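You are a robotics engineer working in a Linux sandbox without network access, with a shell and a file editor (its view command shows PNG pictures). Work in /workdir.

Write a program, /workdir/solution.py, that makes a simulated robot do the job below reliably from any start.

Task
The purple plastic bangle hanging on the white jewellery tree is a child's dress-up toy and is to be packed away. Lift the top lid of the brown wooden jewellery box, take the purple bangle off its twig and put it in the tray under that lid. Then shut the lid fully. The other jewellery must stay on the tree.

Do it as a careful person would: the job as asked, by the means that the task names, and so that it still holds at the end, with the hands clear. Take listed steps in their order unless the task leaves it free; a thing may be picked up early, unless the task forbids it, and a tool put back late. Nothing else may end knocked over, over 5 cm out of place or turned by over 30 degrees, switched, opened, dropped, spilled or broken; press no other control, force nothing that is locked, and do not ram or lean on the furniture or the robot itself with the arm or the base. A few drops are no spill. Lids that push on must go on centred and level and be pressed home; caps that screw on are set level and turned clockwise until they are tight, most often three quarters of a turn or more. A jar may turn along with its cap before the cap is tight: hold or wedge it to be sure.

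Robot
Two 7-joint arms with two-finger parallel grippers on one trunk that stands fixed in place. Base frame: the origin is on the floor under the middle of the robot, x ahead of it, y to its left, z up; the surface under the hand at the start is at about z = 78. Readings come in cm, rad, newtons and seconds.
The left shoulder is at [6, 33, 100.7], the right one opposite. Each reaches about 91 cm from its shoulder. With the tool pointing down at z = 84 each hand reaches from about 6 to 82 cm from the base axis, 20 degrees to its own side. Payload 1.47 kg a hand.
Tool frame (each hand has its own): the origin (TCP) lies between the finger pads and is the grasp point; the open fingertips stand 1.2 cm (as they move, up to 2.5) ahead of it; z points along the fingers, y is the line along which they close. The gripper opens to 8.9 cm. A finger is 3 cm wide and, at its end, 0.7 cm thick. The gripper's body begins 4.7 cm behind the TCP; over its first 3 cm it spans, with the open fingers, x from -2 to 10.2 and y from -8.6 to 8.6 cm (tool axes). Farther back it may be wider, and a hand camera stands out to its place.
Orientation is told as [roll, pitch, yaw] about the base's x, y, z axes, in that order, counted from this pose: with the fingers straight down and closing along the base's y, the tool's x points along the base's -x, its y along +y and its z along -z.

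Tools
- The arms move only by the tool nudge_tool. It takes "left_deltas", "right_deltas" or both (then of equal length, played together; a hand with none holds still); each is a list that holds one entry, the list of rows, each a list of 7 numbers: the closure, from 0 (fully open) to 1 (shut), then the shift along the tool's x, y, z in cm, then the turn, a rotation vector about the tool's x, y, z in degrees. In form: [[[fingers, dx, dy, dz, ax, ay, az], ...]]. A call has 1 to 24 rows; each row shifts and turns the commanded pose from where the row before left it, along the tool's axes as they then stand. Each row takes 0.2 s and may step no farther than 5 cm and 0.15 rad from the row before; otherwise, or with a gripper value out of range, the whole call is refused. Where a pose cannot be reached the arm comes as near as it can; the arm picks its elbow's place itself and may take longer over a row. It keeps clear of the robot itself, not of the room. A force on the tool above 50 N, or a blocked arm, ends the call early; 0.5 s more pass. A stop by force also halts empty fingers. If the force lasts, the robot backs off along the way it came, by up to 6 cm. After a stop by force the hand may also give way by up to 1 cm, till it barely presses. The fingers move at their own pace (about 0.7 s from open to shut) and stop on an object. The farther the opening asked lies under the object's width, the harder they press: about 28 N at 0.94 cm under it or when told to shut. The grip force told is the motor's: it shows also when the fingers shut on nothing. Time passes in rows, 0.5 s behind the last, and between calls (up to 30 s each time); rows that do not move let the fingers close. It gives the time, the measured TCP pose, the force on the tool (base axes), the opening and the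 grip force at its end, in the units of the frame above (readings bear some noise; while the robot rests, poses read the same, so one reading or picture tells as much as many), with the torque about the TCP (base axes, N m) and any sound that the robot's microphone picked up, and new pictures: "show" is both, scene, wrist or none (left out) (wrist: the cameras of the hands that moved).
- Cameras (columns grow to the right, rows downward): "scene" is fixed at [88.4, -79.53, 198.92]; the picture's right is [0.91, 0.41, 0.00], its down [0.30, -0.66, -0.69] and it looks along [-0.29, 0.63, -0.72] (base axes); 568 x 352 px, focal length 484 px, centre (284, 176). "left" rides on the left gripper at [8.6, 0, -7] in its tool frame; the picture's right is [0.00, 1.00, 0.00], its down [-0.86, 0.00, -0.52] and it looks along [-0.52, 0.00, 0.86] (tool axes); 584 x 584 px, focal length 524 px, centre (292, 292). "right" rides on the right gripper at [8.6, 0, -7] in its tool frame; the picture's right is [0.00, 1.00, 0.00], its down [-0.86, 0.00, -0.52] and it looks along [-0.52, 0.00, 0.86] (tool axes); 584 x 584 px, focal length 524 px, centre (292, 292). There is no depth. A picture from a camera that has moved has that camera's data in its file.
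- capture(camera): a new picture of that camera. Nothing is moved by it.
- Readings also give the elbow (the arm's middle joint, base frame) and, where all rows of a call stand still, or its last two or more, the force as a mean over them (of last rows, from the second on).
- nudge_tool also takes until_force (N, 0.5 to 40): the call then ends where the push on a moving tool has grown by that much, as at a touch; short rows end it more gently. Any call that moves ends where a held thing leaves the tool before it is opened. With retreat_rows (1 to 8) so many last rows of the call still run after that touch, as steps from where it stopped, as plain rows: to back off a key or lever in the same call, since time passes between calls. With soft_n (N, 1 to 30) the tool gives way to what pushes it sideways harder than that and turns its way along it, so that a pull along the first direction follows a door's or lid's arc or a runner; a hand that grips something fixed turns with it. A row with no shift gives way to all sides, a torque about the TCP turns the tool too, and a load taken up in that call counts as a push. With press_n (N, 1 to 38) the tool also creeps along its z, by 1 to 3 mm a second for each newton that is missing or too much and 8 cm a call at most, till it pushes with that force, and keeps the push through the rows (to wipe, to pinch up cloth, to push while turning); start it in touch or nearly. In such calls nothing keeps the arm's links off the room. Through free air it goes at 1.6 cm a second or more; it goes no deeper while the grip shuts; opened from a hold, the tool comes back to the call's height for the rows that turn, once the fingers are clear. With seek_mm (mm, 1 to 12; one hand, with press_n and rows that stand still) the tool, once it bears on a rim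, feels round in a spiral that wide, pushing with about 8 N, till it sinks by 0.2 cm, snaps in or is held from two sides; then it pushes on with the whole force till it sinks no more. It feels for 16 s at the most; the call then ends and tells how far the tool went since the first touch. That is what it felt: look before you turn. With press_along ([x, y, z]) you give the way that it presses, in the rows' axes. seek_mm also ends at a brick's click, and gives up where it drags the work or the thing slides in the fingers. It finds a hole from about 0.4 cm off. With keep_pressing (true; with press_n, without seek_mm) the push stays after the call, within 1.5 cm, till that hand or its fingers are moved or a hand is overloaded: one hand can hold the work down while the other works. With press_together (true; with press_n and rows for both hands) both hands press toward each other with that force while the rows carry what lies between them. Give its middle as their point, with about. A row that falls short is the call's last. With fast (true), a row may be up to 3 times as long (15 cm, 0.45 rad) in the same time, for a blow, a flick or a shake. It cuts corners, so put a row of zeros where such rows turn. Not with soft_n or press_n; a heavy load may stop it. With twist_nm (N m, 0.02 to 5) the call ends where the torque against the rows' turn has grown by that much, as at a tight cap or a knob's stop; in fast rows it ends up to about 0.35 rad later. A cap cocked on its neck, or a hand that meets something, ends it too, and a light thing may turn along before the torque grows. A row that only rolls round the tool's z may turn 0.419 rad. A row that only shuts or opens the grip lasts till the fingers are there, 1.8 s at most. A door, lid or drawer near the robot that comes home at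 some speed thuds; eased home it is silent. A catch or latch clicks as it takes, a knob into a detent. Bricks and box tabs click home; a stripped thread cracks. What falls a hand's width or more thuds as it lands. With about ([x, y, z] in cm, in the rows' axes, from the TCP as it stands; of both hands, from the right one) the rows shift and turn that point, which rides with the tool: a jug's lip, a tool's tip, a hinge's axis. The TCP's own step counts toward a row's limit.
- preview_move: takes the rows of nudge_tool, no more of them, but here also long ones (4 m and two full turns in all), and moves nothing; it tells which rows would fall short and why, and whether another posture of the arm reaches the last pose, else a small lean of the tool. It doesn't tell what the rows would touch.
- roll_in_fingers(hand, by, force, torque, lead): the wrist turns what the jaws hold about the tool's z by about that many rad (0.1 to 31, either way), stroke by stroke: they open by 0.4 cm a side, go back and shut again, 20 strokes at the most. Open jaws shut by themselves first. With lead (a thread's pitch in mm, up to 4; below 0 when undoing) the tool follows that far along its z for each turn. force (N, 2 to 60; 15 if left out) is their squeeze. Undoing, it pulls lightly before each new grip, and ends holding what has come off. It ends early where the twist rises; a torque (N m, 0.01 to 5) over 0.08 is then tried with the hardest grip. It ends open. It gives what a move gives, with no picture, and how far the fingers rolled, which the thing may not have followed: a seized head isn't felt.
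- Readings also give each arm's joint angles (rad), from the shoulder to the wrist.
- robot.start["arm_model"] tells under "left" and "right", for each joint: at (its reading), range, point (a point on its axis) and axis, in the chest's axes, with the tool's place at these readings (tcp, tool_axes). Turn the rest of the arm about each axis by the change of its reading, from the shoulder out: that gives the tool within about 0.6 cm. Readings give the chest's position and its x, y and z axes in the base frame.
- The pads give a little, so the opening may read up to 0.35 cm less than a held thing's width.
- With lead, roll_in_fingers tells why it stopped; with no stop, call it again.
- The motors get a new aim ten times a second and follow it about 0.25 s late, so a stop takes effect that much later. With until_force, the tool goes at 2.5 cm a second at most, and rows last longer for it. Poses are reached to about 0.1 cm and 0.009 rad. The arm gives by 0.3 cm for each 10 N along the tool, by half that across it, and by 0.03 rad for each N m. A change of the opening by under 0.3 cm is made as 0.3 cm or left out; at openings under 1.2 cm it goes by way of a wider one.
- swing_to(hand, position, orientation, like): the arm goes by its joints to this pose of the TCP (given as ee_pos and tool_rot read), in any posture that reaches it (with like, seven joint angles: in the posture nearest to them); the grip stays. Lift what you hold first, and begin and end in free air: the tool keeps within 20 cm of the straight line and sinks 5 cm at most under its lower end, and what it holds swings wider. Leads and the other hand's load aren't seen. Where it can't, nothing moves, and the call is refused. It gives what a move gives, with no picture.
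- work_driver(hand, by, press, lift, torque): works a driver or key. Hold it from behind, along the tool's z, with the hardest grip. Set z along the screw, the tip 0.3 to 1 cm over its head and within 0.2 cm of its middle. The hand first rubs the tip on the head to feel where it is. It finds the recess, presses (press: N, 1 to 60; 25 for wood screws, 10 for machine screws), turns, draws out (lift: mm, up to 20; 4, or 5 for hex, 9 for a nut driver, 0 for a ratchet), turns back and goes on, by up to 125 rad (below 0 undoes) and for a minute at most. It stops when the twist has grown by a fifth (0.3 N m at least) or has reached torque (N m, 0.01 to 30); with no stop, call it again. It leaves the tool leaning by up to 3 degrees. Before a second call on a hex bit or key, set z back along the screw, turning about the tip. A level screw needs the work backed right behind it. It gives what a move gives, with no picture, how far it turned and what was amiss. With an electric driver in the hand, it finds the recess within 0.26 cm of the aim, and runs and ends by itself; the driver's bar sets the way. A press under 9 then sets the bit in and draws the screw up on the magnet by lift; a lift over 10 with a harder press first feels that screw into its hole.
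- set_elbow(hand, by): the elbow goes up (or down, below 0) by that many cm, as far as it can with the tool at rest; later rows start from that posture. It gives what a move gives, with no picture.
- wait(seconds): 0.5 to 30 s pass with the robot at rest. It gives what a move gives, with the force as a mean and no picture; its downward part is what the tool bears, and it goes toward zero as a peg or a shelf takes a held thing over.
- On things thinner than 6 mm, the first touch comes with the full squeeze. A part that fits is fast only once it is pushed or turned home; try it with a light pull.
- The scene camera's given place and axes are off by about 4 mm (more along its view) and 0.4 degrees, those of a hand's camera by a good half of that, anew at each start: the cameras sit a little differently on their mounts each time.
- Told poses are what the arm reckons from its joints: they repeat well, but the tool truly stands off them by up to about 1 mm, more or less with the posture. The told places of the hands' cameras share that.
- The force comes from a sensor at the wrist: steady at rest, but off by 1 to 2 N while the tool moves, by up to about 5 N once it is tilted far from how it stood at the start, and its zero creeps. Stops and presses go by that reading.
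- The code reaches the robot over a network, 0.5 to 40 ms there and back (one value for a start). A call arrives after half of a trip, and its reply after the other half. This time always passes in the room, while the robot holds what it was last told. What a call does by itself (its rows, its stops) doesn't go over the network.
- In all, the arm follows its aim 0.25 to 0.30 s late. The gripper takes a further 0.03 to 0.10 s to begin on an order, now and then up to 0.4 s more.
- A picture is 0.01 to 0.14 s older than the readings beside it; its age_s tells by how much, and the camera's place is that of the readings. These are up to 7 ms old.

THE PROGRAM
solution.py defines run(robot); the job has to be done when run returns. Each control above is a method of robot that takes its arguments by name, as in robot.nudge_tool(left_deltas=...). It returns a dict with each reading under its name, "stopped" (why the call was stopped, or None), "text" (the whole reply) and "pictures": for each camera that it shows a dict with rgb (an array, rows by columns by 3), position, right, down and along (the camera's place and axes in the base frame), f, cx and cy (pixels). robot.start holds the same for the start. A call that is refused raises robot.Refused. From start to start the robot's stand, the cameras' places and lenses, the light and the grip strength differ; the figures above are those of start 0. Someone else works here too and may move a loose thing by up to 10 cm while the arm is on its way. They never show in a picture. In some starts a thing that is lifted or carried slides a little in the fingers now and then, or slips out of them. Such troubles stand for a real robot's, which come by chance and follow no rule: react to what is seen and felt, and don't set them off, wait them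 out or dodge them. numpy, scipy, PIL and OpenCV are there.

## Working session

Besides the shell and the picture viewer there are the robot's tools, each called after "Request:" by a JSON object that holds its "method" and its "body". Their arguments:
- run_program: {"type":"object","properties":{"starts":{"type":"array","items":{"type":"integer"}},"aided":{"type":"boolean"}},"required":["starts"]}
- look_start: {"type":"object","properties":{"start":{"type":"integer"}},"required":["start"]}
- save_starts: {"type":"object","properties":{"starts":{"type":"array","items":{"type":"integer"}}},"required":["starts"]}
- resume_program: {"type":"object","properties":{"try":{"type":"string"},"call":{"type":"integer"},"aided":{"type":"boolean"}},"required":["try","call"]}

Start 0 reads:
clock: 0.0
left_ee_pos: [37.39, 11.59, 121.1]
left_tool_rot: [0.0, 0.0, -0.001]
left_contact_force: [0.0, 0.0, 0.0]
left_ft_torque: [0.0, 0.0, 0.0]
left_finger_gap: 8.88
left_gripper_force: 0.0
left_joint angles: [0.82, -0.222, -0.178, 1.559, -0.04, 1.801, -2.505]
left_elbow: [5.7, 34.7, 130.38]
right_ee_pos: [35.79, -15.93, 123.27]
right_tool_rot: [0.0, 0.002, 0.002]
right_contact_force: [0.0, 0.0, 0.0]
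right_ft_torque: [0.0, 0.0, 0.0]
right_finger_gap: 8.88
right_gripper_force: 0.1
right_joint angles: [1.232, -0.356, -0.494, 1.557, -0.173, 1.897, -2.435]
right_elbow: [6.41, -39.39, 129.78]
chest position: [-0.01, -0.01, 100.71]
chest axes: [[1.0, -0.0002, 0.0], [0.0002, 1.0, 0.0], [0.0, 0.0, 1.0]]
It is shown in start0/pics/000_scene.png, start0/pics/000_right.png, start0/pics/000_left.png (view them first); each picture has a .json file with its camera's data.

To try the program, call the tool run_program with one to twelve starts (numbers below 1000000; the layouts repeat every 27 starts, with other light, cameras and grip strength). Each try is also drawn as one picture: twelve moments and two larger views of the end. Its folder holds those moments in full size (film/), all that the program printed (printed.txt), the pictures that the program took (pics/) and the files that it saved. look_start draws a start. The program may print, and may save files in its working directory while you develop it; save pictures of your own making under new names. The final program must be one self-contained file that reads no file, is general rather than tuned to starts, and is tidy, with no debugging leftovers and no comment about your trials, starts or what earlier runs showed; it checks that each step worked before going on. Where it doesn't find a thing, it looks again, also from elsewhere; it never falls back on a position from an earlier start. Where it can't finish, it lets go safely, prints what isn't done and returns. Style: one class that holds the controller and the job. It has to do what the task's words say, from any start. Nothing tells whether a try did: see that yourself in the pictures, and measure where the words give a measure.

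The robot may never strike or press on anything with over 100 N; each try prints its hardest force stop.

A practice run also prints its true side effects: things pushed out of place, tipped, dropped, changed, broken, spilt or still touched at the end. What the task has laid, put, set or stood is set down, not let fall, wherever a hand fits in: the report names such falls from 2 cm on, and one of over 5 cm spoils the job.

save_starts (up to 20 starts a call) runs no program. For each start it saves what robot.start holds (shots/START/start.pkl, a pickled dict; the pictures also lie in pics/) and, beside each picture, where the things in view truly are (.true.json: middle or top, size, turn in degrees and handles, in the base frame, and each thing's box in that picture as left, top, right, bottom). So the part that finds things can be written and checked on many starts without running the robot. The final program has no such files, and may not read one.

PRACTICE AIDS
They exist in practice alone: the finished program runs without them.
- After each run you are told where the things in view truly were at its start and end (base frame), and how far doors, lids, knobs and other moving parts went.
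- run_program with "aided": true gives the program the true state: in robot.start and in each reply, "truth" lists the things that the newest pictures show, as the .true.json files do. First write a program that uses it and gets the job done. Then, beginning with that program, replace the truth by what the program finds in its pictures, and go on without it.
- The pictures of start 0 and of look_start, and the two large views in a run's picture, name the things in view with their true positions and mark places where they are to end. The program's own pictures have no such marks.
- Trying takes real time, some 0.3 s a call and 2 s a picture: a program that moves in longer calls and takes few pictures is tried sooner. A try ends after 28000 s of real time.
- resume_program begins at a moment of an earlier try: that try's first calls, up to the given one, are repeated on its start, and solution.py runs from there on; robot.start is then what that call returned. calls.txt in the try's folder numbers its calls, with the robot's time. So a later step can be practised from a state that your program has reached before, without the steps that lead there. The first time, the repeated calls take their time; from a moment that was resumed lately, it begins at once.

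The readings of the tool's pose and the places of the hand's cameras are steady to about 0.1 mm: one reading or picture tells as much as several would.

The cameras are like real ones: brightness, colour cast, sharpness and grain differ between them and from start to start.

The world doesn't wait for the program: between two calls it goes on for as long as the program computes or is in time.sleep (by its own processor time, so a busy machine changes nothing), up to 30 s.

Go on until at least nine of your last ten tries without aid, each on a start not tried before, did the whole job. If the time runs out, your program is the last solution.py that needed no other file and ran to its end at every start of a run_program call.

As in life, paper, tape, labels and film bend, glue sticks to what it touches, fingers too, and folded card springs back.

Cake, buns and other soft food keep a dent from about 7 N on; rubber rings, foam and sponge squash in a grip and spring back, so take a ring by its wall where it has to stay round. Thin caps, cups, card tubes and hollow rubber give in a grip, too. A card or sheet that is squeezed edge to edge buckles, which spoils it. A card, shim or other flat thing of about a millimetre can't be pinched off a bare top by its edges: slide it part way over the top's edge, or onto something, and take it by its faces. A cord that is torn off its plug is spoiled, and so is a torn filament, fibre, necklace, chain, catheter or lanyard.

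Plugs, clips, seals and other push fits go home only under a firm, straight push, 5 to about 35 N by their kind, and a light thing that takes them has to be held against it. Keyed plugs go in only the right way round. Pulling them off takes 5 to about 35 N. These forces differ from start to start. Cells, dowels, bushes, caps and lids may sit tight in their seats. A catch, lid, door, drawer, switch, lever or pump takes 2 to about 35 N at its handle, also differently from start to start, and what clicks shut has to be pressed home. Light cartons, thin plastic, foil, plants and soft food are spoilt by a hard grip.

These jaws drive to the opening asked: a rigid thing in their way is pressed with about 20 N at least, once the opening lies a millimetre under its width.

```bash
cd /workdir; ls -laR . | head -50; cat start0/pics/*.json; nproc; free -g; python3 -c "import cv2, scipy, numpy; print(cv2.__version__, scipy.__version__, numpy.__version__)"; python3 --version
```

```text
.:
total 16
drwxr-xr-x  4 agent agent 4096 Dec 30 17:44 .
drwxr-xr-x 22 root  root  4096 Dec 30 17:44 ..
drwxr-xr-x  2 agent agent 4096 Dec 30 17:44 pics
drwxr-xr-x  3 agent agent 4096 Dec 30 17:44 start0

./pics:
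total 8
drwxr-xr-x 2 agent agent 4096 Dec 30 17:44 .
drwxr-xr-x 4 agent agent 4096 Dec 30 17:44 ..

./start0:
total 12
drwxr-xr-x 3 agent agent 4096 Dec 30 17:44 .
drwxr-xr-x 4 agent agent 4096 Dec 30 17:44 ..
drwxr-xr-x 2 agent agent 4096 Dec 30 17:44 pics

./start0/pics:
total 1208
drwxr-xr-x 2 agent agent   4096 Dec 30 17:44 .
drwxr-xr-x 3 agent agent   4096 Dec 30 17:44 ..
-rw-r--r-- 1 agent agent    190 Jan  1  1970 000_left.json
-rw-r--r-- 1 agent agent 436774 Jan  1  1970 000_left.png
-rw-r--r-- 1 agent agent    194 Jan  1  1970 000_right.json
-rw-r--r-- 1 agent agent 479536 Jan  1  1970 000_right.png
-rw-r--r-- 1 agent agent    192 Jan  1  1970 000_scene.json
-rw-r--r-- 1 agent agent 292836 Jan  1  1970 000_scene.png
{"position": [28.91, 11.59, 128.04], "right": [0.0016, 1.0, -0.0], "down": [0.8553, -0.0014, 0.518], "along": [0.518, -0.0009, -0.8553], "f": 524.5, "cx": 292.0, "cy": 292.0, "age_s": 0.046}{"position": [27.17, -15.92, 130.25], "right": [-0.0012, 1.0, 0.0003], "down": [0.8564, 0.0008, 0.5162], "along": [0.5162, 0.0009, -0.8564], "f": 524.5, "cx": 292.0, "cy": 292.0, "age_s": 0.043}{"position": [88.4, -79.53, 198.92], "right": [0.9114, 0.4116, 0.0], "down": [0.2963, -0.656, -0.6942], "along": [-0.2857, 0.6327, -0.7198], "f": 483.6, "cx": 284.0, "cy": 176.0, "age_s": 0.1}2
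               total        used        free      shared  buff/cache   available
Mem:               3           0           3           0           0           3
Swap:              0           0           0
4.12.0 1.16.1 2.3.5
Python 3.13.15
```

View /workdir/start0/pics/000_scene.png

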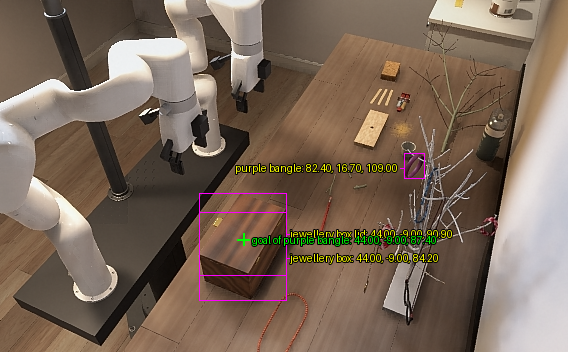

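View /workdir/start0/pics/000_right.png

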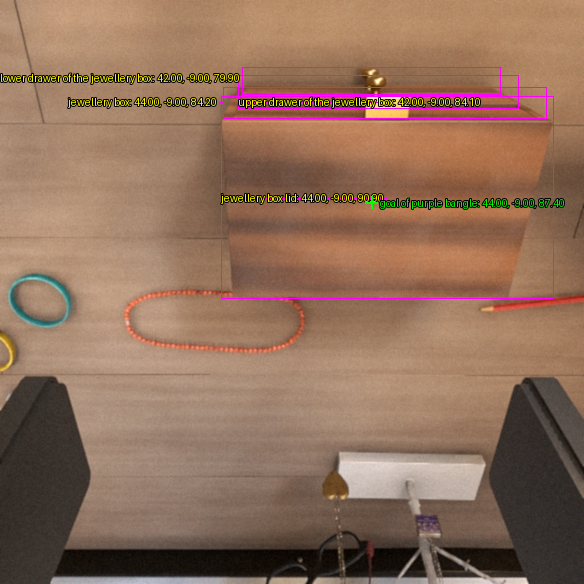

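View /workdir/start0/pics/000_left.png

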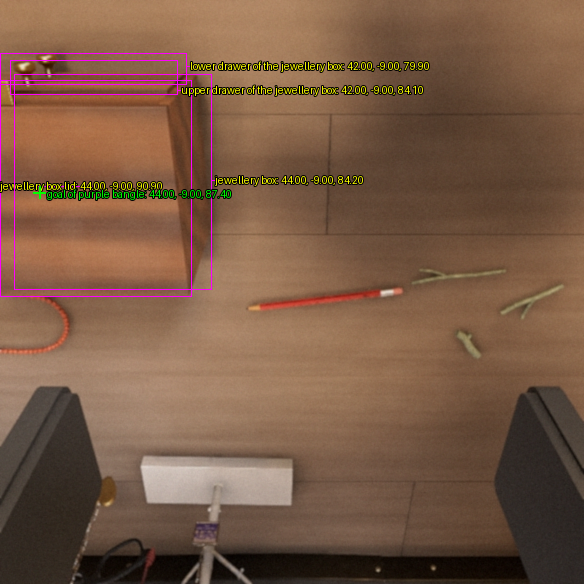

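Request:
{"method": "save_starts", "body": {"starts": [0,1,2,3,4,5,6,7,8,9,10,11,12,13,14,15,16,17,18,19]}}

```text
shots/0: start.pkl, pics/000_scene.true.json, pics/000_right.true.json, pics/000_left.true.json
shots/1: start.pkl, pics/000_scene.true.json, pics/000_right.true.json, pics/000_left.true.json
shots/2: start.pkl, pics/000_scene.true.json, pics/000_right.true.json, pics/000_left.true.json
shots/3: start.pkl, pics/000_scene.true.json, pics/000_right.true.json, pics/000_left.true.json
shots/4: start.pkl, pics/000_scene.true.json, pics/000_right.true.json, pics/000_left.true.json
shots/5: start.pkl, pics/000_scene.true.json, pics/000_right.true.json, pics/000_left.true.json
shots/6: start.pkl, pics/000_scene.true.json, pics/000_right.true.json, pics/000_left.true.json
shots/7: start.pkl, pics/000_scene.true.json, pics/000_right.true.json, pics/000_left.true.json
shots/8: start.pkl, pics/000_scene.true.json, pics/000_right.true.json, pics/000_left.true.json
shots/9: start.pkl, pics/000_scene.true.json, pics/000_right.true.json, pics/000_left.true.json
shots/10: start.pkl, pics/000_scene.true.json, pics/000_right.true.json, pics/000_left.true.json
shots/11: start.pkl, pics/000_scene.true.json, pics/000_right.true.json, pics/000_left.true.json
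shots/12: start.pkl, pics/000_scene.true.json, pics/000_right.true.json, pics/000_left.true.json
shots/13: start.pkl, pics/000_scene.true.json, pics/000_right.true.json, pics/000_left.true.json
shots/14: start.pkl, pics/000_scene.true.json, pics/000_right.true.json, pics/000_left.true.json
shots/15: start.pkl, pics/000_scene.true.json, pics/000_right.true.json, pics/000_left.true.json
shots/16: start.pkl, pics/000_scene.true.json, pics/000_right.true.json, pics/000_left.true.json
shots/17: start.pkl, pics/000_scene.true.json, pics/000_right.true.json, pics/000_left.true.json
shots/18: start.pkl, pics/000_scene.true.json, pics/000_right.true.json, pics/000_left.true.json
shots/19: start.pkl, pics/000_scene.true.json, pics/000_right.true.json, pics/000_left.true.json
```

Request:
{"method": "save_starts", "body": {"starts": [20,21,22,23,24,25,26,27,28,29,30,31,32,33,34,35,36,37,38,39]}}

```text
shots/20: start.pkl, pics/000_scene.true.json, pics/000_right.true.json, pics/000_left.true.json
shots/21: start.pkl, pics/000_scene.true.json, pics/000_right.true.json, pics/000_left.true.json
shots/22: start.pkl, pics/000_scene.true.json, pics/000_right.true.json, pics/000_left.true.json
shots/23: start.pkl, pics/000_scene.true.json, pics/000_right.true.json, pics/000_left.true.json
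shots/24: start.pkl, pics/000_scene.true.json, pics/000_right.true.json, pics/000_left.true.json
shots/25: start.pkl, pics/000_scene.true.json, pics/000_right.true.json, pics/000_left.true.json
shots/26: start.pkl, pics/000_scene.true.json, pics/000_right.true.json, pics/000_left.true.json
shots/27: start.pkl, pics/000_scene.true.json, pics/000_right.true.json, pics/000_left.true.json
shots/28: start.pkl, pics/000_scene.true.json, pics/000_right.true.json, pics/000_left.true.json
shots/29: start.pkl, pics/000_scene.true.json, pics/000_right.true.json, pics/000_left.true.json
shots/30: start.pkl, pics/000_scene.true.json, pics/000_right.true.json, pics/000_left.true.json
shots/31: start.pkl, pics/000_scene.true.json, pics/000_right.true.json, pics/000_left.true.json
shots/32: start.pkl, pics/000_scene.true.json, pics/000_right.true.json, pics/000_left.true.json
shots/33: start.pkl, pics/000_scene.true.json, pics/000_right.true.json, pics/000_left.true.json
shots/34: start.pkl, pics/000_scene.true.json, pics/000_right.true.json, pics/000_left.true.json
shots/35: start.pkl, pics/000_scene.true.json, pics/000_right.true.json, pics/000_left.true.json
shots/36: start.pkl, pics/000_scene.true.json, pics/000_right.true.json, pics/000_left.true.json
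shots/37: start.pkl, pics/000_scene.true.json, pics/000_right.true.json, pics/000_left.true.json
shots/38: start.pkl, pics/000_scene.true.json, pics/000_right.true.json, pics/000_left.true.json
shots/39: start.pkl, pics/000_scene.true.json, pics/000_right.true.json, pics/000_left.true.json
```

```bash
cd /workdir; ls shots/0 shots/0/pics; cat shots/0/pics/*.true.json; python3 -c "
import pickle
d=pickle.load(open('shots/0/start.pkl','rb'))
for k,v in d.items():
    if k=='pictures':
        for c,p in v.items():
            print(c,{a:(b if a!='rgb' else b.shape) for a,b in p.items()})
    else: print(k,repr(v))
"
```

```text
shots/0:
pics
start.pkl

shots/0/pics:
000_left.json
000_left.png
000_left.true.json
000_right.json
000_right.png
000_right.true.json
000_scene.json
000_scene.png
000_scene.true.json
{"time_s": 0.0, "things": [{"name": "jewellery box lid", "centre": [44.0, -9.0, 90.9], "handles": [[35.6, -9.0, 90.9]], "moves": "turns", "axis": [0.0, 1.0, 0.0], "pivot": [51.6, -9.0, 90.4], "now": -0.0, "shut_open": [0.0, 98.0], "box": [0, 80, 191, 296]}, {"name": "purple bangle", "centre": [82.4, 16.7, 109.0], "size": [7.1, 1.2, 7.1], "yaw": -113.0, "tilt": 1, "foot_top_z": [105.5, 112.6]}, {"name": "top tray of the jewellery box", "top": [44.0, -9.0, 87.4], "size": [22.0, 13.0], "yaw": -90.0}, {"name": "upper drawer of the jewellery box", "centre": [42.0, -9.0, 84.1], "handles": [[34.8, -9.0, 84.9]], "moves": "slides", "axis": [-1.0, 0.0, 0.0], "now": 0.0, "shut_open": [0.0, 10.0], "box": [10, 60, 177, 94]}, {"name": "jewellery box", "centre": [44.0, -9.0, 84.2], "size": [24.0, 15.0, 12.4], "yaw": -90.0, "tilt": 0, "foot_top_z": [78.0, 90.4], "box": [14, 74, 211, 289]}, {"name": "lower drawer of the jewellery box", "centre": [42.0, -9.0, 79.9], "handles": [[34.8,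 -9.0, 80.7]], "moves": "slides", "axis": [-1.0, 0.0, 0.0], "now": 0.0, "shut_open": [0.0, 10.0], "box": [0, 53, 186, 84]}]}{"time_s": 0.0, "things": [{"name": "jewellery box lid", "centre": [44.0, -9.0, 90.9], "handles": [[35.6, -9.0, 90.9]], "moves": "turns", "axis": [0.0, 1.0, 0.0], "pivot": [51.6, -9.0, 90.4], "now": -0.0, "shut_open": [0.0, 98.0], "box": [221, 96, 553, 298]}, {"name": "purple bangle", "centre": [82.4, 16.7, 109.0], "size": [7.1, 1.2, 7.1], "yaw": -113.0, "tilt": 1, "foot_top_z": [105.5, 112.6]}, {"name": "top tray of the jewellery box", "top": [44.0, -9.0, 87.4], "size": [22.0, 13.0], "yaw": -90.0}, {"name": "upper drawer of the jewellery box", "centre": [42.0, -9.0, 84.1], "handles": [[34.8, -9.0, 84.9]], "moves": "slides", "axis": [-1.0, 0.0, 0.0], "now": 0.0, "shut_open": [0.0, 10.0], "box": [238, 75, 518, 108]}, {"name": "jewellery box", "centre": [44.0, -9.0, 84.2], "size": [24.0, 15.0, 12.4], "yaw": -90.0, "tilt": 0, "foot_top_z": [78.0, 90.4], "box": [223, 87, 546, 118]}, {"name": "lower drawer of the jewellery box", "centre": [42.0, -9.0, 79.9], "handles": [[34.8, -9.0, 80.7]], "moves": "slides", "axis": [-1.0, 0.0, 0.0], "now": 0.0, "shut_open": [0.0, 10.0], "box": [242, 67, 500, 94]}]}{"time_s": 0.0, "things": [{"name": "jewellery box lid", "centre": [44.0, -9.0, 90.9], "handles": [[35.6, -9.0, 90.9]], "moves": "turns", "axis": [0.0, 1.0, 0.0], "pivot": [51.6, -9.0, 90.4], "now": -0.0, "shut_open": [0.0, 98.0], "box": [199, 193, 286, 275]}, {"name": "purple bangle", "centre": [82.4, 16.7, 109.0], "size": [7.1, 1.2, 7.1], "yaw": -113.0, "tilt": 1, "foot_top_z": [105.5, 112.6], "box": [404, 153, 424, 178]}, {"name": "top tray of the jewellery box", "top": [44.0, -9.0, 87.4], "size": [22.0, 13.0], "yaw": -90.0}, {"name": "upper drawer of the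 jewellery box", "centre": [42.0, -9.0, 84.1], "handles": [[34.8, -9.0, 84.9]], "moves": "slides", "axis": [-1.0, 0.0, 0.0], "now": 0.0, "shut_open": [0.0, 10.0]}, {"name": "jewellery box", "centre": [44.0, -9.0, 84.2], "size": [24.0, 15.0, 12.4], "yaw": -90.0, "tilt": 0, "foot_top_z": [78.0, 90.4], "box": [199, 212, 286, 300]}, {"name": "lower drawer of the jewellery box", "centre": [42.0, -9.0, 79.9], "handles": [[34.8, -9.0, 80.7]], "moves": "slides", "axis": [-1.0, 0.0, 0.0], "now": 0.0, "shut_open": [0.0, 10.0]}]}stopped None
text 'clock: 0.0\nleft_ee_pos: [37.39, 11.59, 121.1]\nleft_tool_rot: [0.0, 0.0, -0.001]\nleft_contact_force: [0.0, 0.0, 0.0]\nleft_ft_torque: [0.0, 0.0, 0.0]\nleft_finger_gap: 8.88\nleft_gripper_force: 0.0\nleft_joint angles: [0.82, -0.222, -0.178, 1.559, -0.04, 1.801, -2.505]\nleft_elbow: [5.7, 34.7, 130.38]\nright_ee_pos: [35.79, -15.93, 123.27]\nright_tool_rot: [0.0, 0.002, 0.002]\nright_contact_force: [0.0, 0.0, 0.0]\nright_ft_torque: [0.0, 0.0, 0.0]\nright_finger_gap: 8.88\nright_gripper_force: 0.1\nright_joint angles: [1.232, -0.356, -0.494, 1.557, -0.173, 1.897, -2.435]\nright_elbow: [6.41, -39.39, 129.78]\nchest position: [-0.01, -0.01, 100.71]\nchest axes: [[1.0, -0.0002, 0.0], [0.0002, 1.0, 0.0], [0.0, 0.0, 1.0]]'
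clock 0.0
left_ee_pos [37.39, 11.59, 121.1]
left_tool_rot [0.0, 0.0, -0.001]
left_contact_force [0.0, 0.0, 0.0]
left_ft_torque [0.0, 0.0, 0.0]
left_finger_gap 8.88
left_gripper_force 0.0
left_joint angles [0.82, -0.222, -0.178, 1.559, -0.04, 1.801, -2.505]
left_elbow [5.7, 34.7, 130.38]
right_ee_pos [35.79, -15.93, 123.27]
right_tool_rot [0.0, 0.002, 0.002]
right_contact_force [0.0, 0.0, 0.0]
right_ft_torque [0.0, 0.0, 0.0]
right_finger_gap 8.88
right_gripper_force 0.1
right_joint angles [1.232, -0.356, -0.494, 1.557, -0.173, 1.897, -2.435]
right_elbow [6.41, -39.39, 129.78]
chest position [-0.01, -0.01, 100.71]
chest axes [[1.0, -0.0002, 0.0], [0.0002, 1.0, 0.0], [0.0, 0.0, 1.0]]
scene {'position': array([ 88.4 , -79.53, 198.92]), 'right': array([0.9114, 0.4116, 0.    ]), 'down': array([ 0.2963, -0.656 , -0.6942]), 'along': array([-0.2857,  0.6327, -0.7198]), 'f': 483.6, 'cx': 284.0, 'cy': 176.0, 'age_s': 0.1, 'rgb': (352, 568, 3)}
right {'position': array([ 27.17, -15.92, 130.25]), 'right': array([-1.2e-03,  1.0e+00,  3.0e-04]), 'down': array([8.564e-01, 8.000e-04, 5.162e-01]), 'along': array([ 0.5162,  0.0009, -0.8564]), 'f': 524.5, 'cx': 292.0, 'cy': 292.0, 'age_s': 0.043, 'rgb': (584, 584, 3)}
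left {'position': array([ 28.91,  11.59, 128.04]), 'right': array([ 0.0016,  1.    , -0.    ]), 'down': array([ 0.8553, -0.0014,  0.518 ]), 'along': array([ 0.518 , -0.0009, -0.8553]), 'f': 524.5, 'cx': 292.0, 'cy': 292.0, 'age_s': 0.046, 'rgb': (584, 584, 3)}
arm_model {'left': {'at': [0.82083, -0.22166, -0.17837, 1.55823, -0.04032, 1.8017, -2.5049], 'range': [[-3.05433, 3.05433], [-2.02458, 2.05949], [-3.05433, 3.05433], [-0.05236, 3.15905], [-3.05433, 3.05433], [-1.65806, 3.10669], [-3.05433, 3.05433]], 'point': [[6.0, 33.0, 0.0], [6.0, 33.0, 0.0], [1.61, 37.71, 28.58], [5.73, 34.66, 29.72], [31.28, 16.12, 45.09], [31.28, 16.12, 45.09], [37.39, 11.6, 35.39]], 'axis': [[0.0, 0.0, -1.0], [0.7317, 0.6817, 0.0], [0.1499, -0.1609, -0.9755], [0.602, 0.7975, -0.039], [-0.7823, 0.5794, -0.2286], [0.5951, 0.8037, 0.0001], [0.0, -0.0002, 1.0]], 'slides': [False, False, False, False, False, False, False], 'tcp': [37.39, 11.6, 20.41], 'tool_axes': [[-1.0, 0.0007, 0.0], [0.0007, 1.0, 0.0002], [0.0, 0.0002, -1.0]]}, 'right': {'at': [1.2315, -0.35552, -0.49375, 1.55718, -0.17331, 1.897, -2.43561], 'range': [[-3.05433, 3.05433], [-2.02458, 2.05949], [-3.05433, 3.05433], [-0.05236, 3.15905], [-3.05433, 3.05433], [-1.65806, 3.10669], [-3.05433, 3.05433]], 'point': [[6.0, -33.0, 0.0], [6.0, -33.0, 0.0], [2.6, -42.62, 27.47], [6.39, -39.36, 29.08], [30.08, -20.87, 47.25], [30.08, -20.87, 47.25], [35.83, -15.92, 37.54]], 'axis': [[0.0, 0.0, 1.0], [-0.943, 0.3329, 0.0], [-0.1159, -0.3283, 0.9374], [-0.6824, 0.7121, 0.165], [0.7201, 0.6161, 0.3194], [-0.6505, 0.7595, 0.0017], [-0.002, 0.0005, -1.0]], 'slides': [False, False, False, False, False, False, False], 'tcp': [35.8, -15.91, 22.56], 'tool_axes': [[-1.0, -0.0022, 0.002], [-0.0022, 1.0, 0.0005], [-0.002, 0.0005, -1.0]]}}
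```

```bash
cd /workdir; mkdir -p dev view; cat > dev/montage.py <<'E'
import pickle,sys,cv2,numpy as np
def load(s): return pickle.load(open(f'/workdir/shots/{s}/start.pkl','rb'))
def mont(ims,cols):
    h,w=ims[0].shape[:2]
    while len(ims)%cols: ims.append(np.zeros_like(ims[0]))
    return np.vstack([np.hstack(ims[i:i+cols]) for i in range(0,len(ims),cols)])
if __name__=='__main__':
    for k in range(3):
        ims=[]
        for s in range(9*k,9*k+9):
            im=load(s)['pictures']['scene']['rgb'][:,:,::-1].copy()
            cv2.putText(im,str(s),(5,20),0,0.7,(0,255,255),2)
            ims.append(im)
        cv2.imwrite(f'/workdir/view/scene{k}.png',mont(ims,3))
E
python3 dev/montage.py
```

```text
(no output)
```

View /workdir/view/scene0.png

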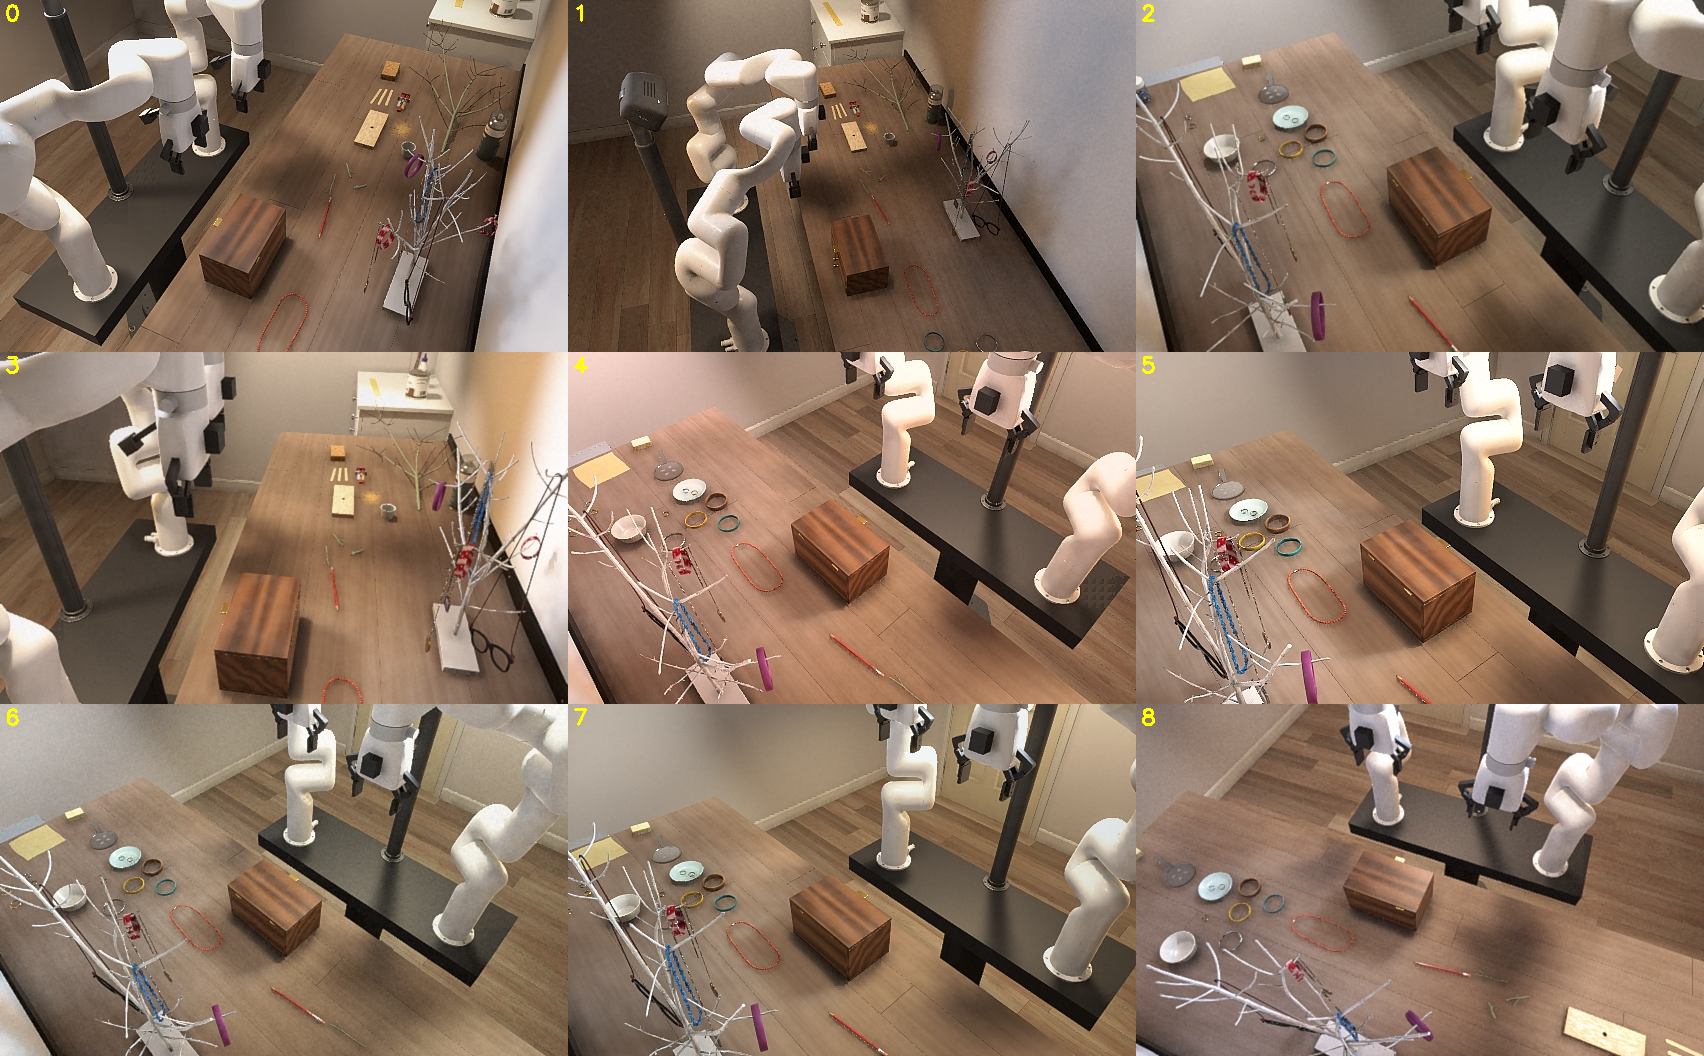

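View /workdir/view/scene1.png

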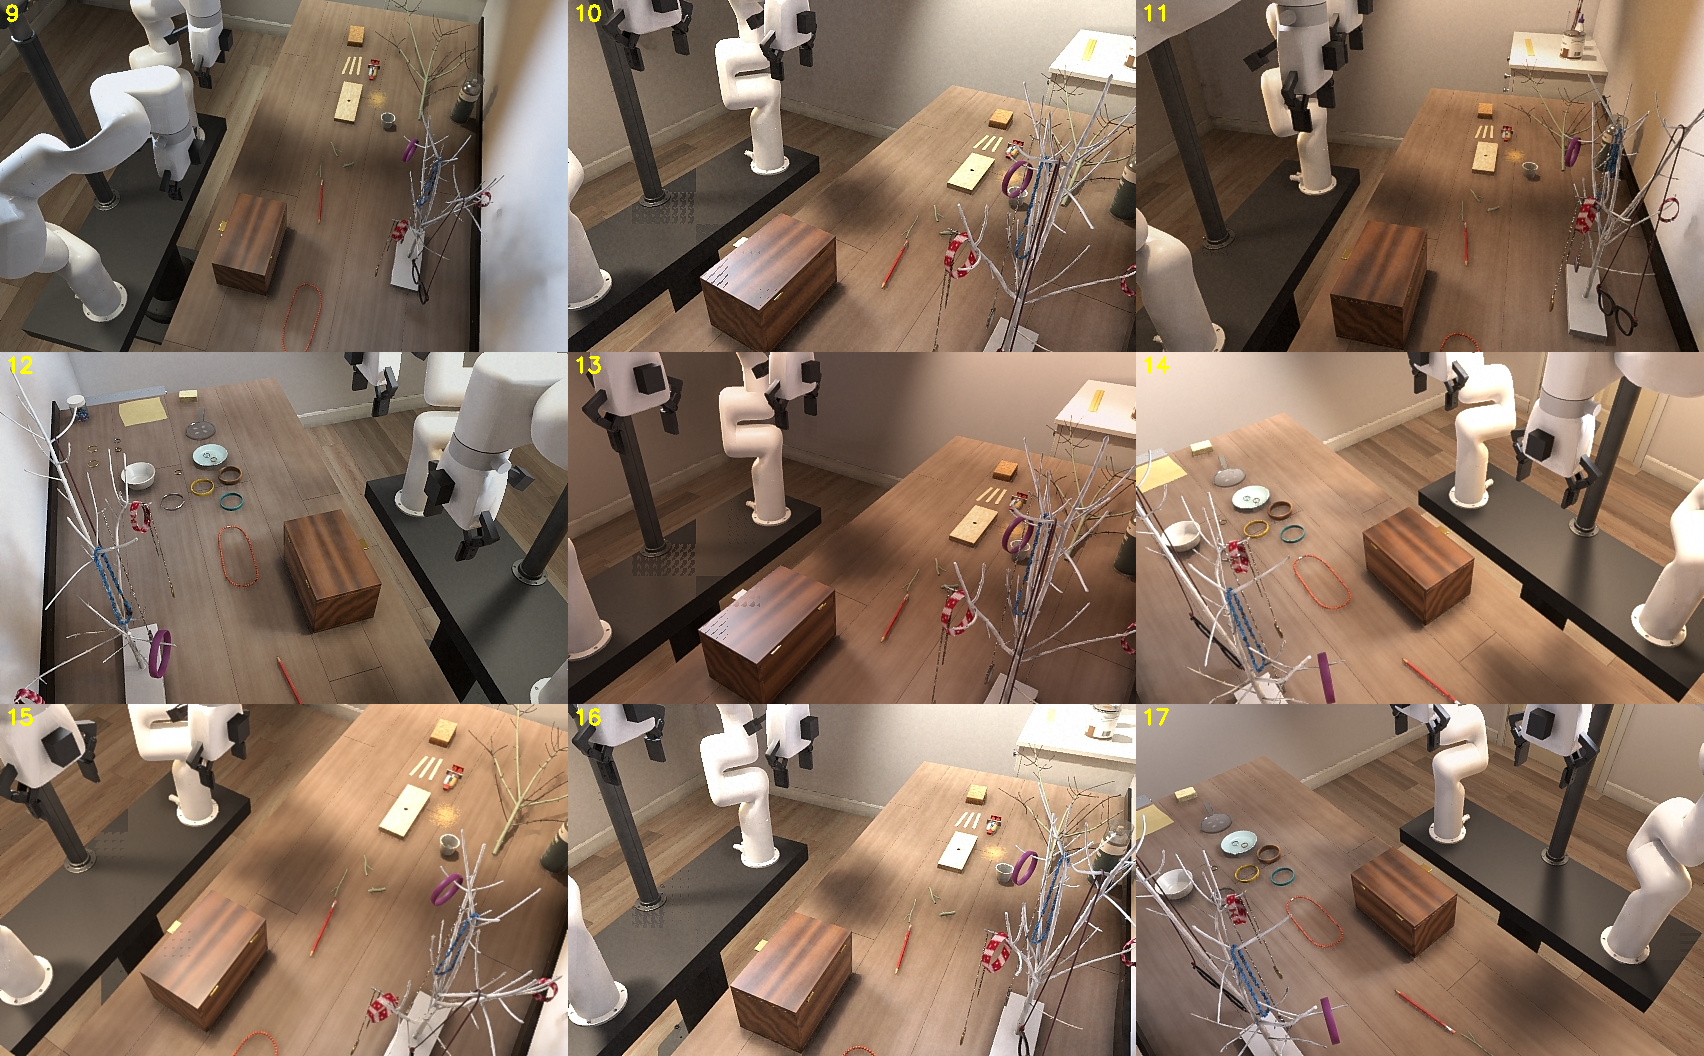

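View /workdir/view/scene2.png

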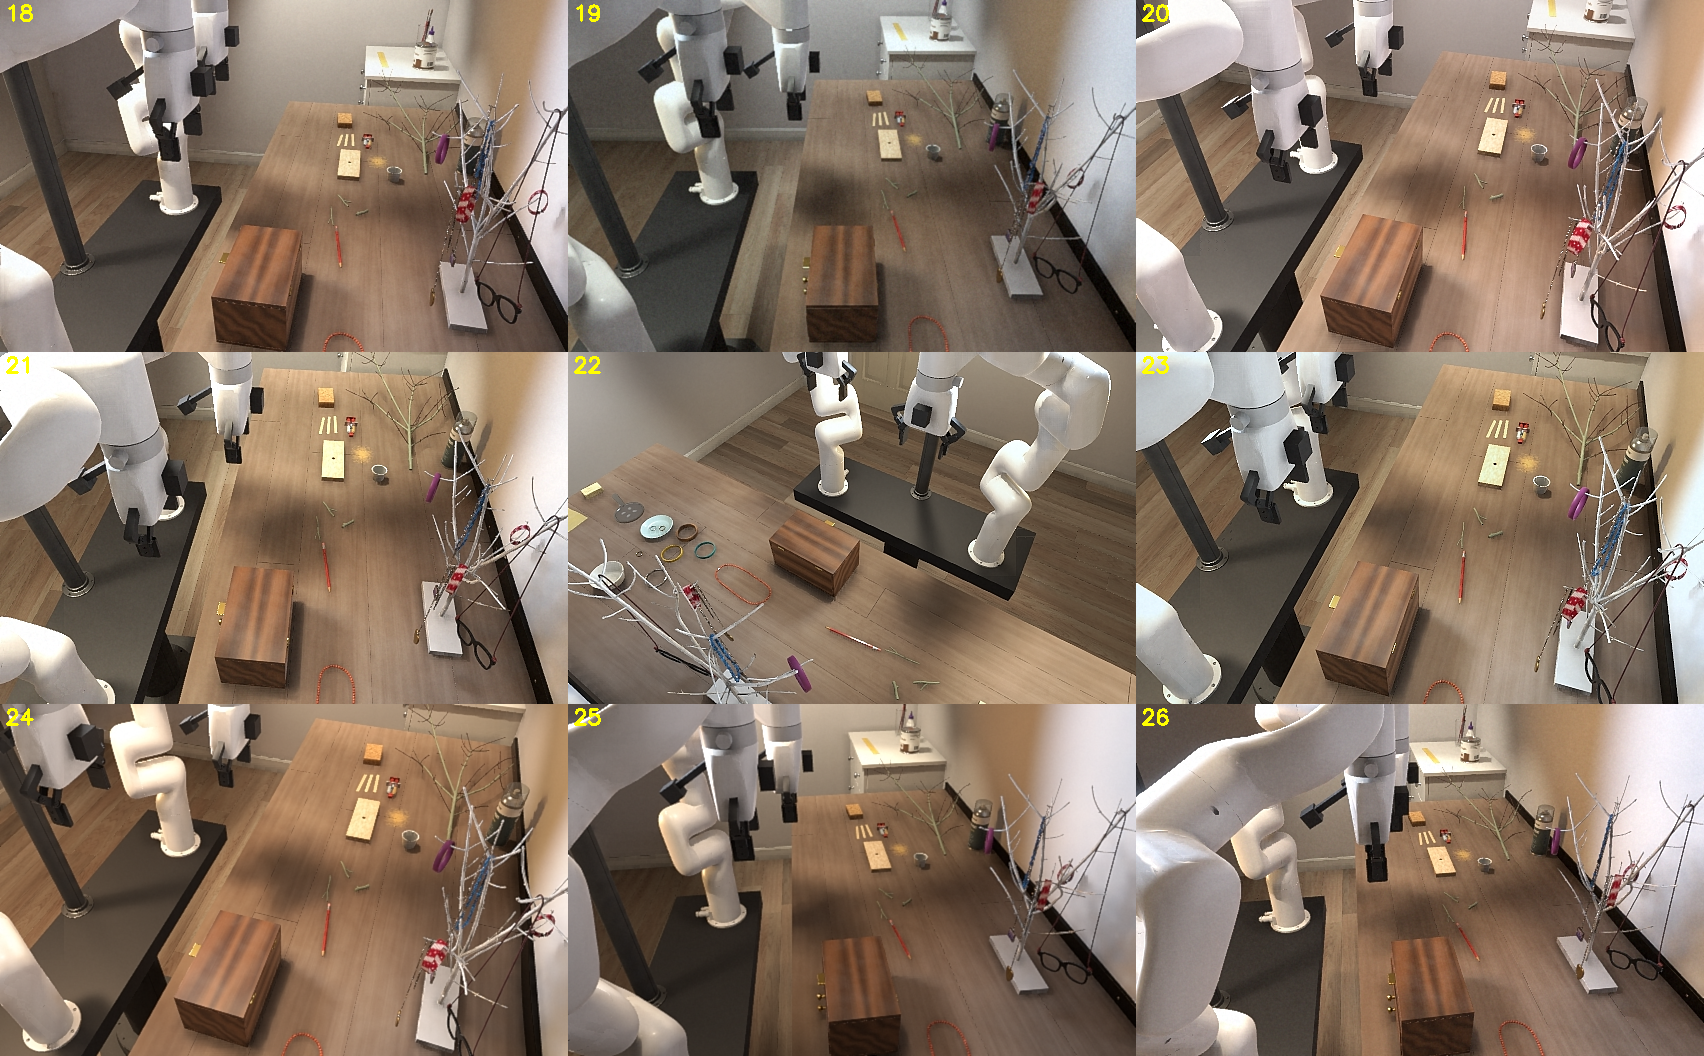

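```bash
cd /workdir; cat > dev/truth.py <<'E'
import json,pickle,sys
def truth(s):
    d={}
    for c in ('scene','left','right'):
        for t in json.load(open(f'/workdir/shots/{s}/pics/000_{c}.true.json'))['things']:
            d.setdefault(t['name'],t)
    return d
if __name__=='__main__':
  for s in range(40):
    d=truth(s); st=pickle.load(open(f'/workdir/shots/{s}/start.pkl','rb'))
    b=d.get('purple bangle',{}); x=d['jewellery box']; l=d['jewellery box lid']
    print(s,'B',b.get('centre'),b.get('size'),b.get('yaw'),b.get('tilt'),'| box',x['centre'],x['size'],x['yaw'],'h',l['handles'][0],l['shut_open'][1],d['top tray of the jewellery box']['top'][2],d['top tray of the jewellery box']['size'],len(d))
  for s in range(0,40,4):
    st=pickle.load(open(f'/workdir/shots/{s}/start.pkl','rb'))
    print(s,st['left_ee_pos'],st['right_ee_pos'],st['chest position'],st['pictures']['scene']['position'],st['pictures']['scene']['f'],st['pictures']['left']['f'],st['pictures']['right']['f'])
E
python3 dev/truth.py
```

```text
0 B [82.4, 16.7, 109.0] [7.1, 1.2, 7.1] -113.0 1 | box [44.0, -9.0, 84.2] [24.0, 15.0, 12.4] -90.0 h [35.6, -9.0, 90.9] 98.0 87.4 [22.0, 13.0] 6Traceback (most recent call last):
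  File "/workdir/dev/truth.py", line 11, in <module>
    b=d.get('purple bangle',{}); x=d['jewellery box']; l=d['jewellery box lid']
                                   ~^^^^^^^^^^^^^^^^^
KeyError: 'jewellery box'
```

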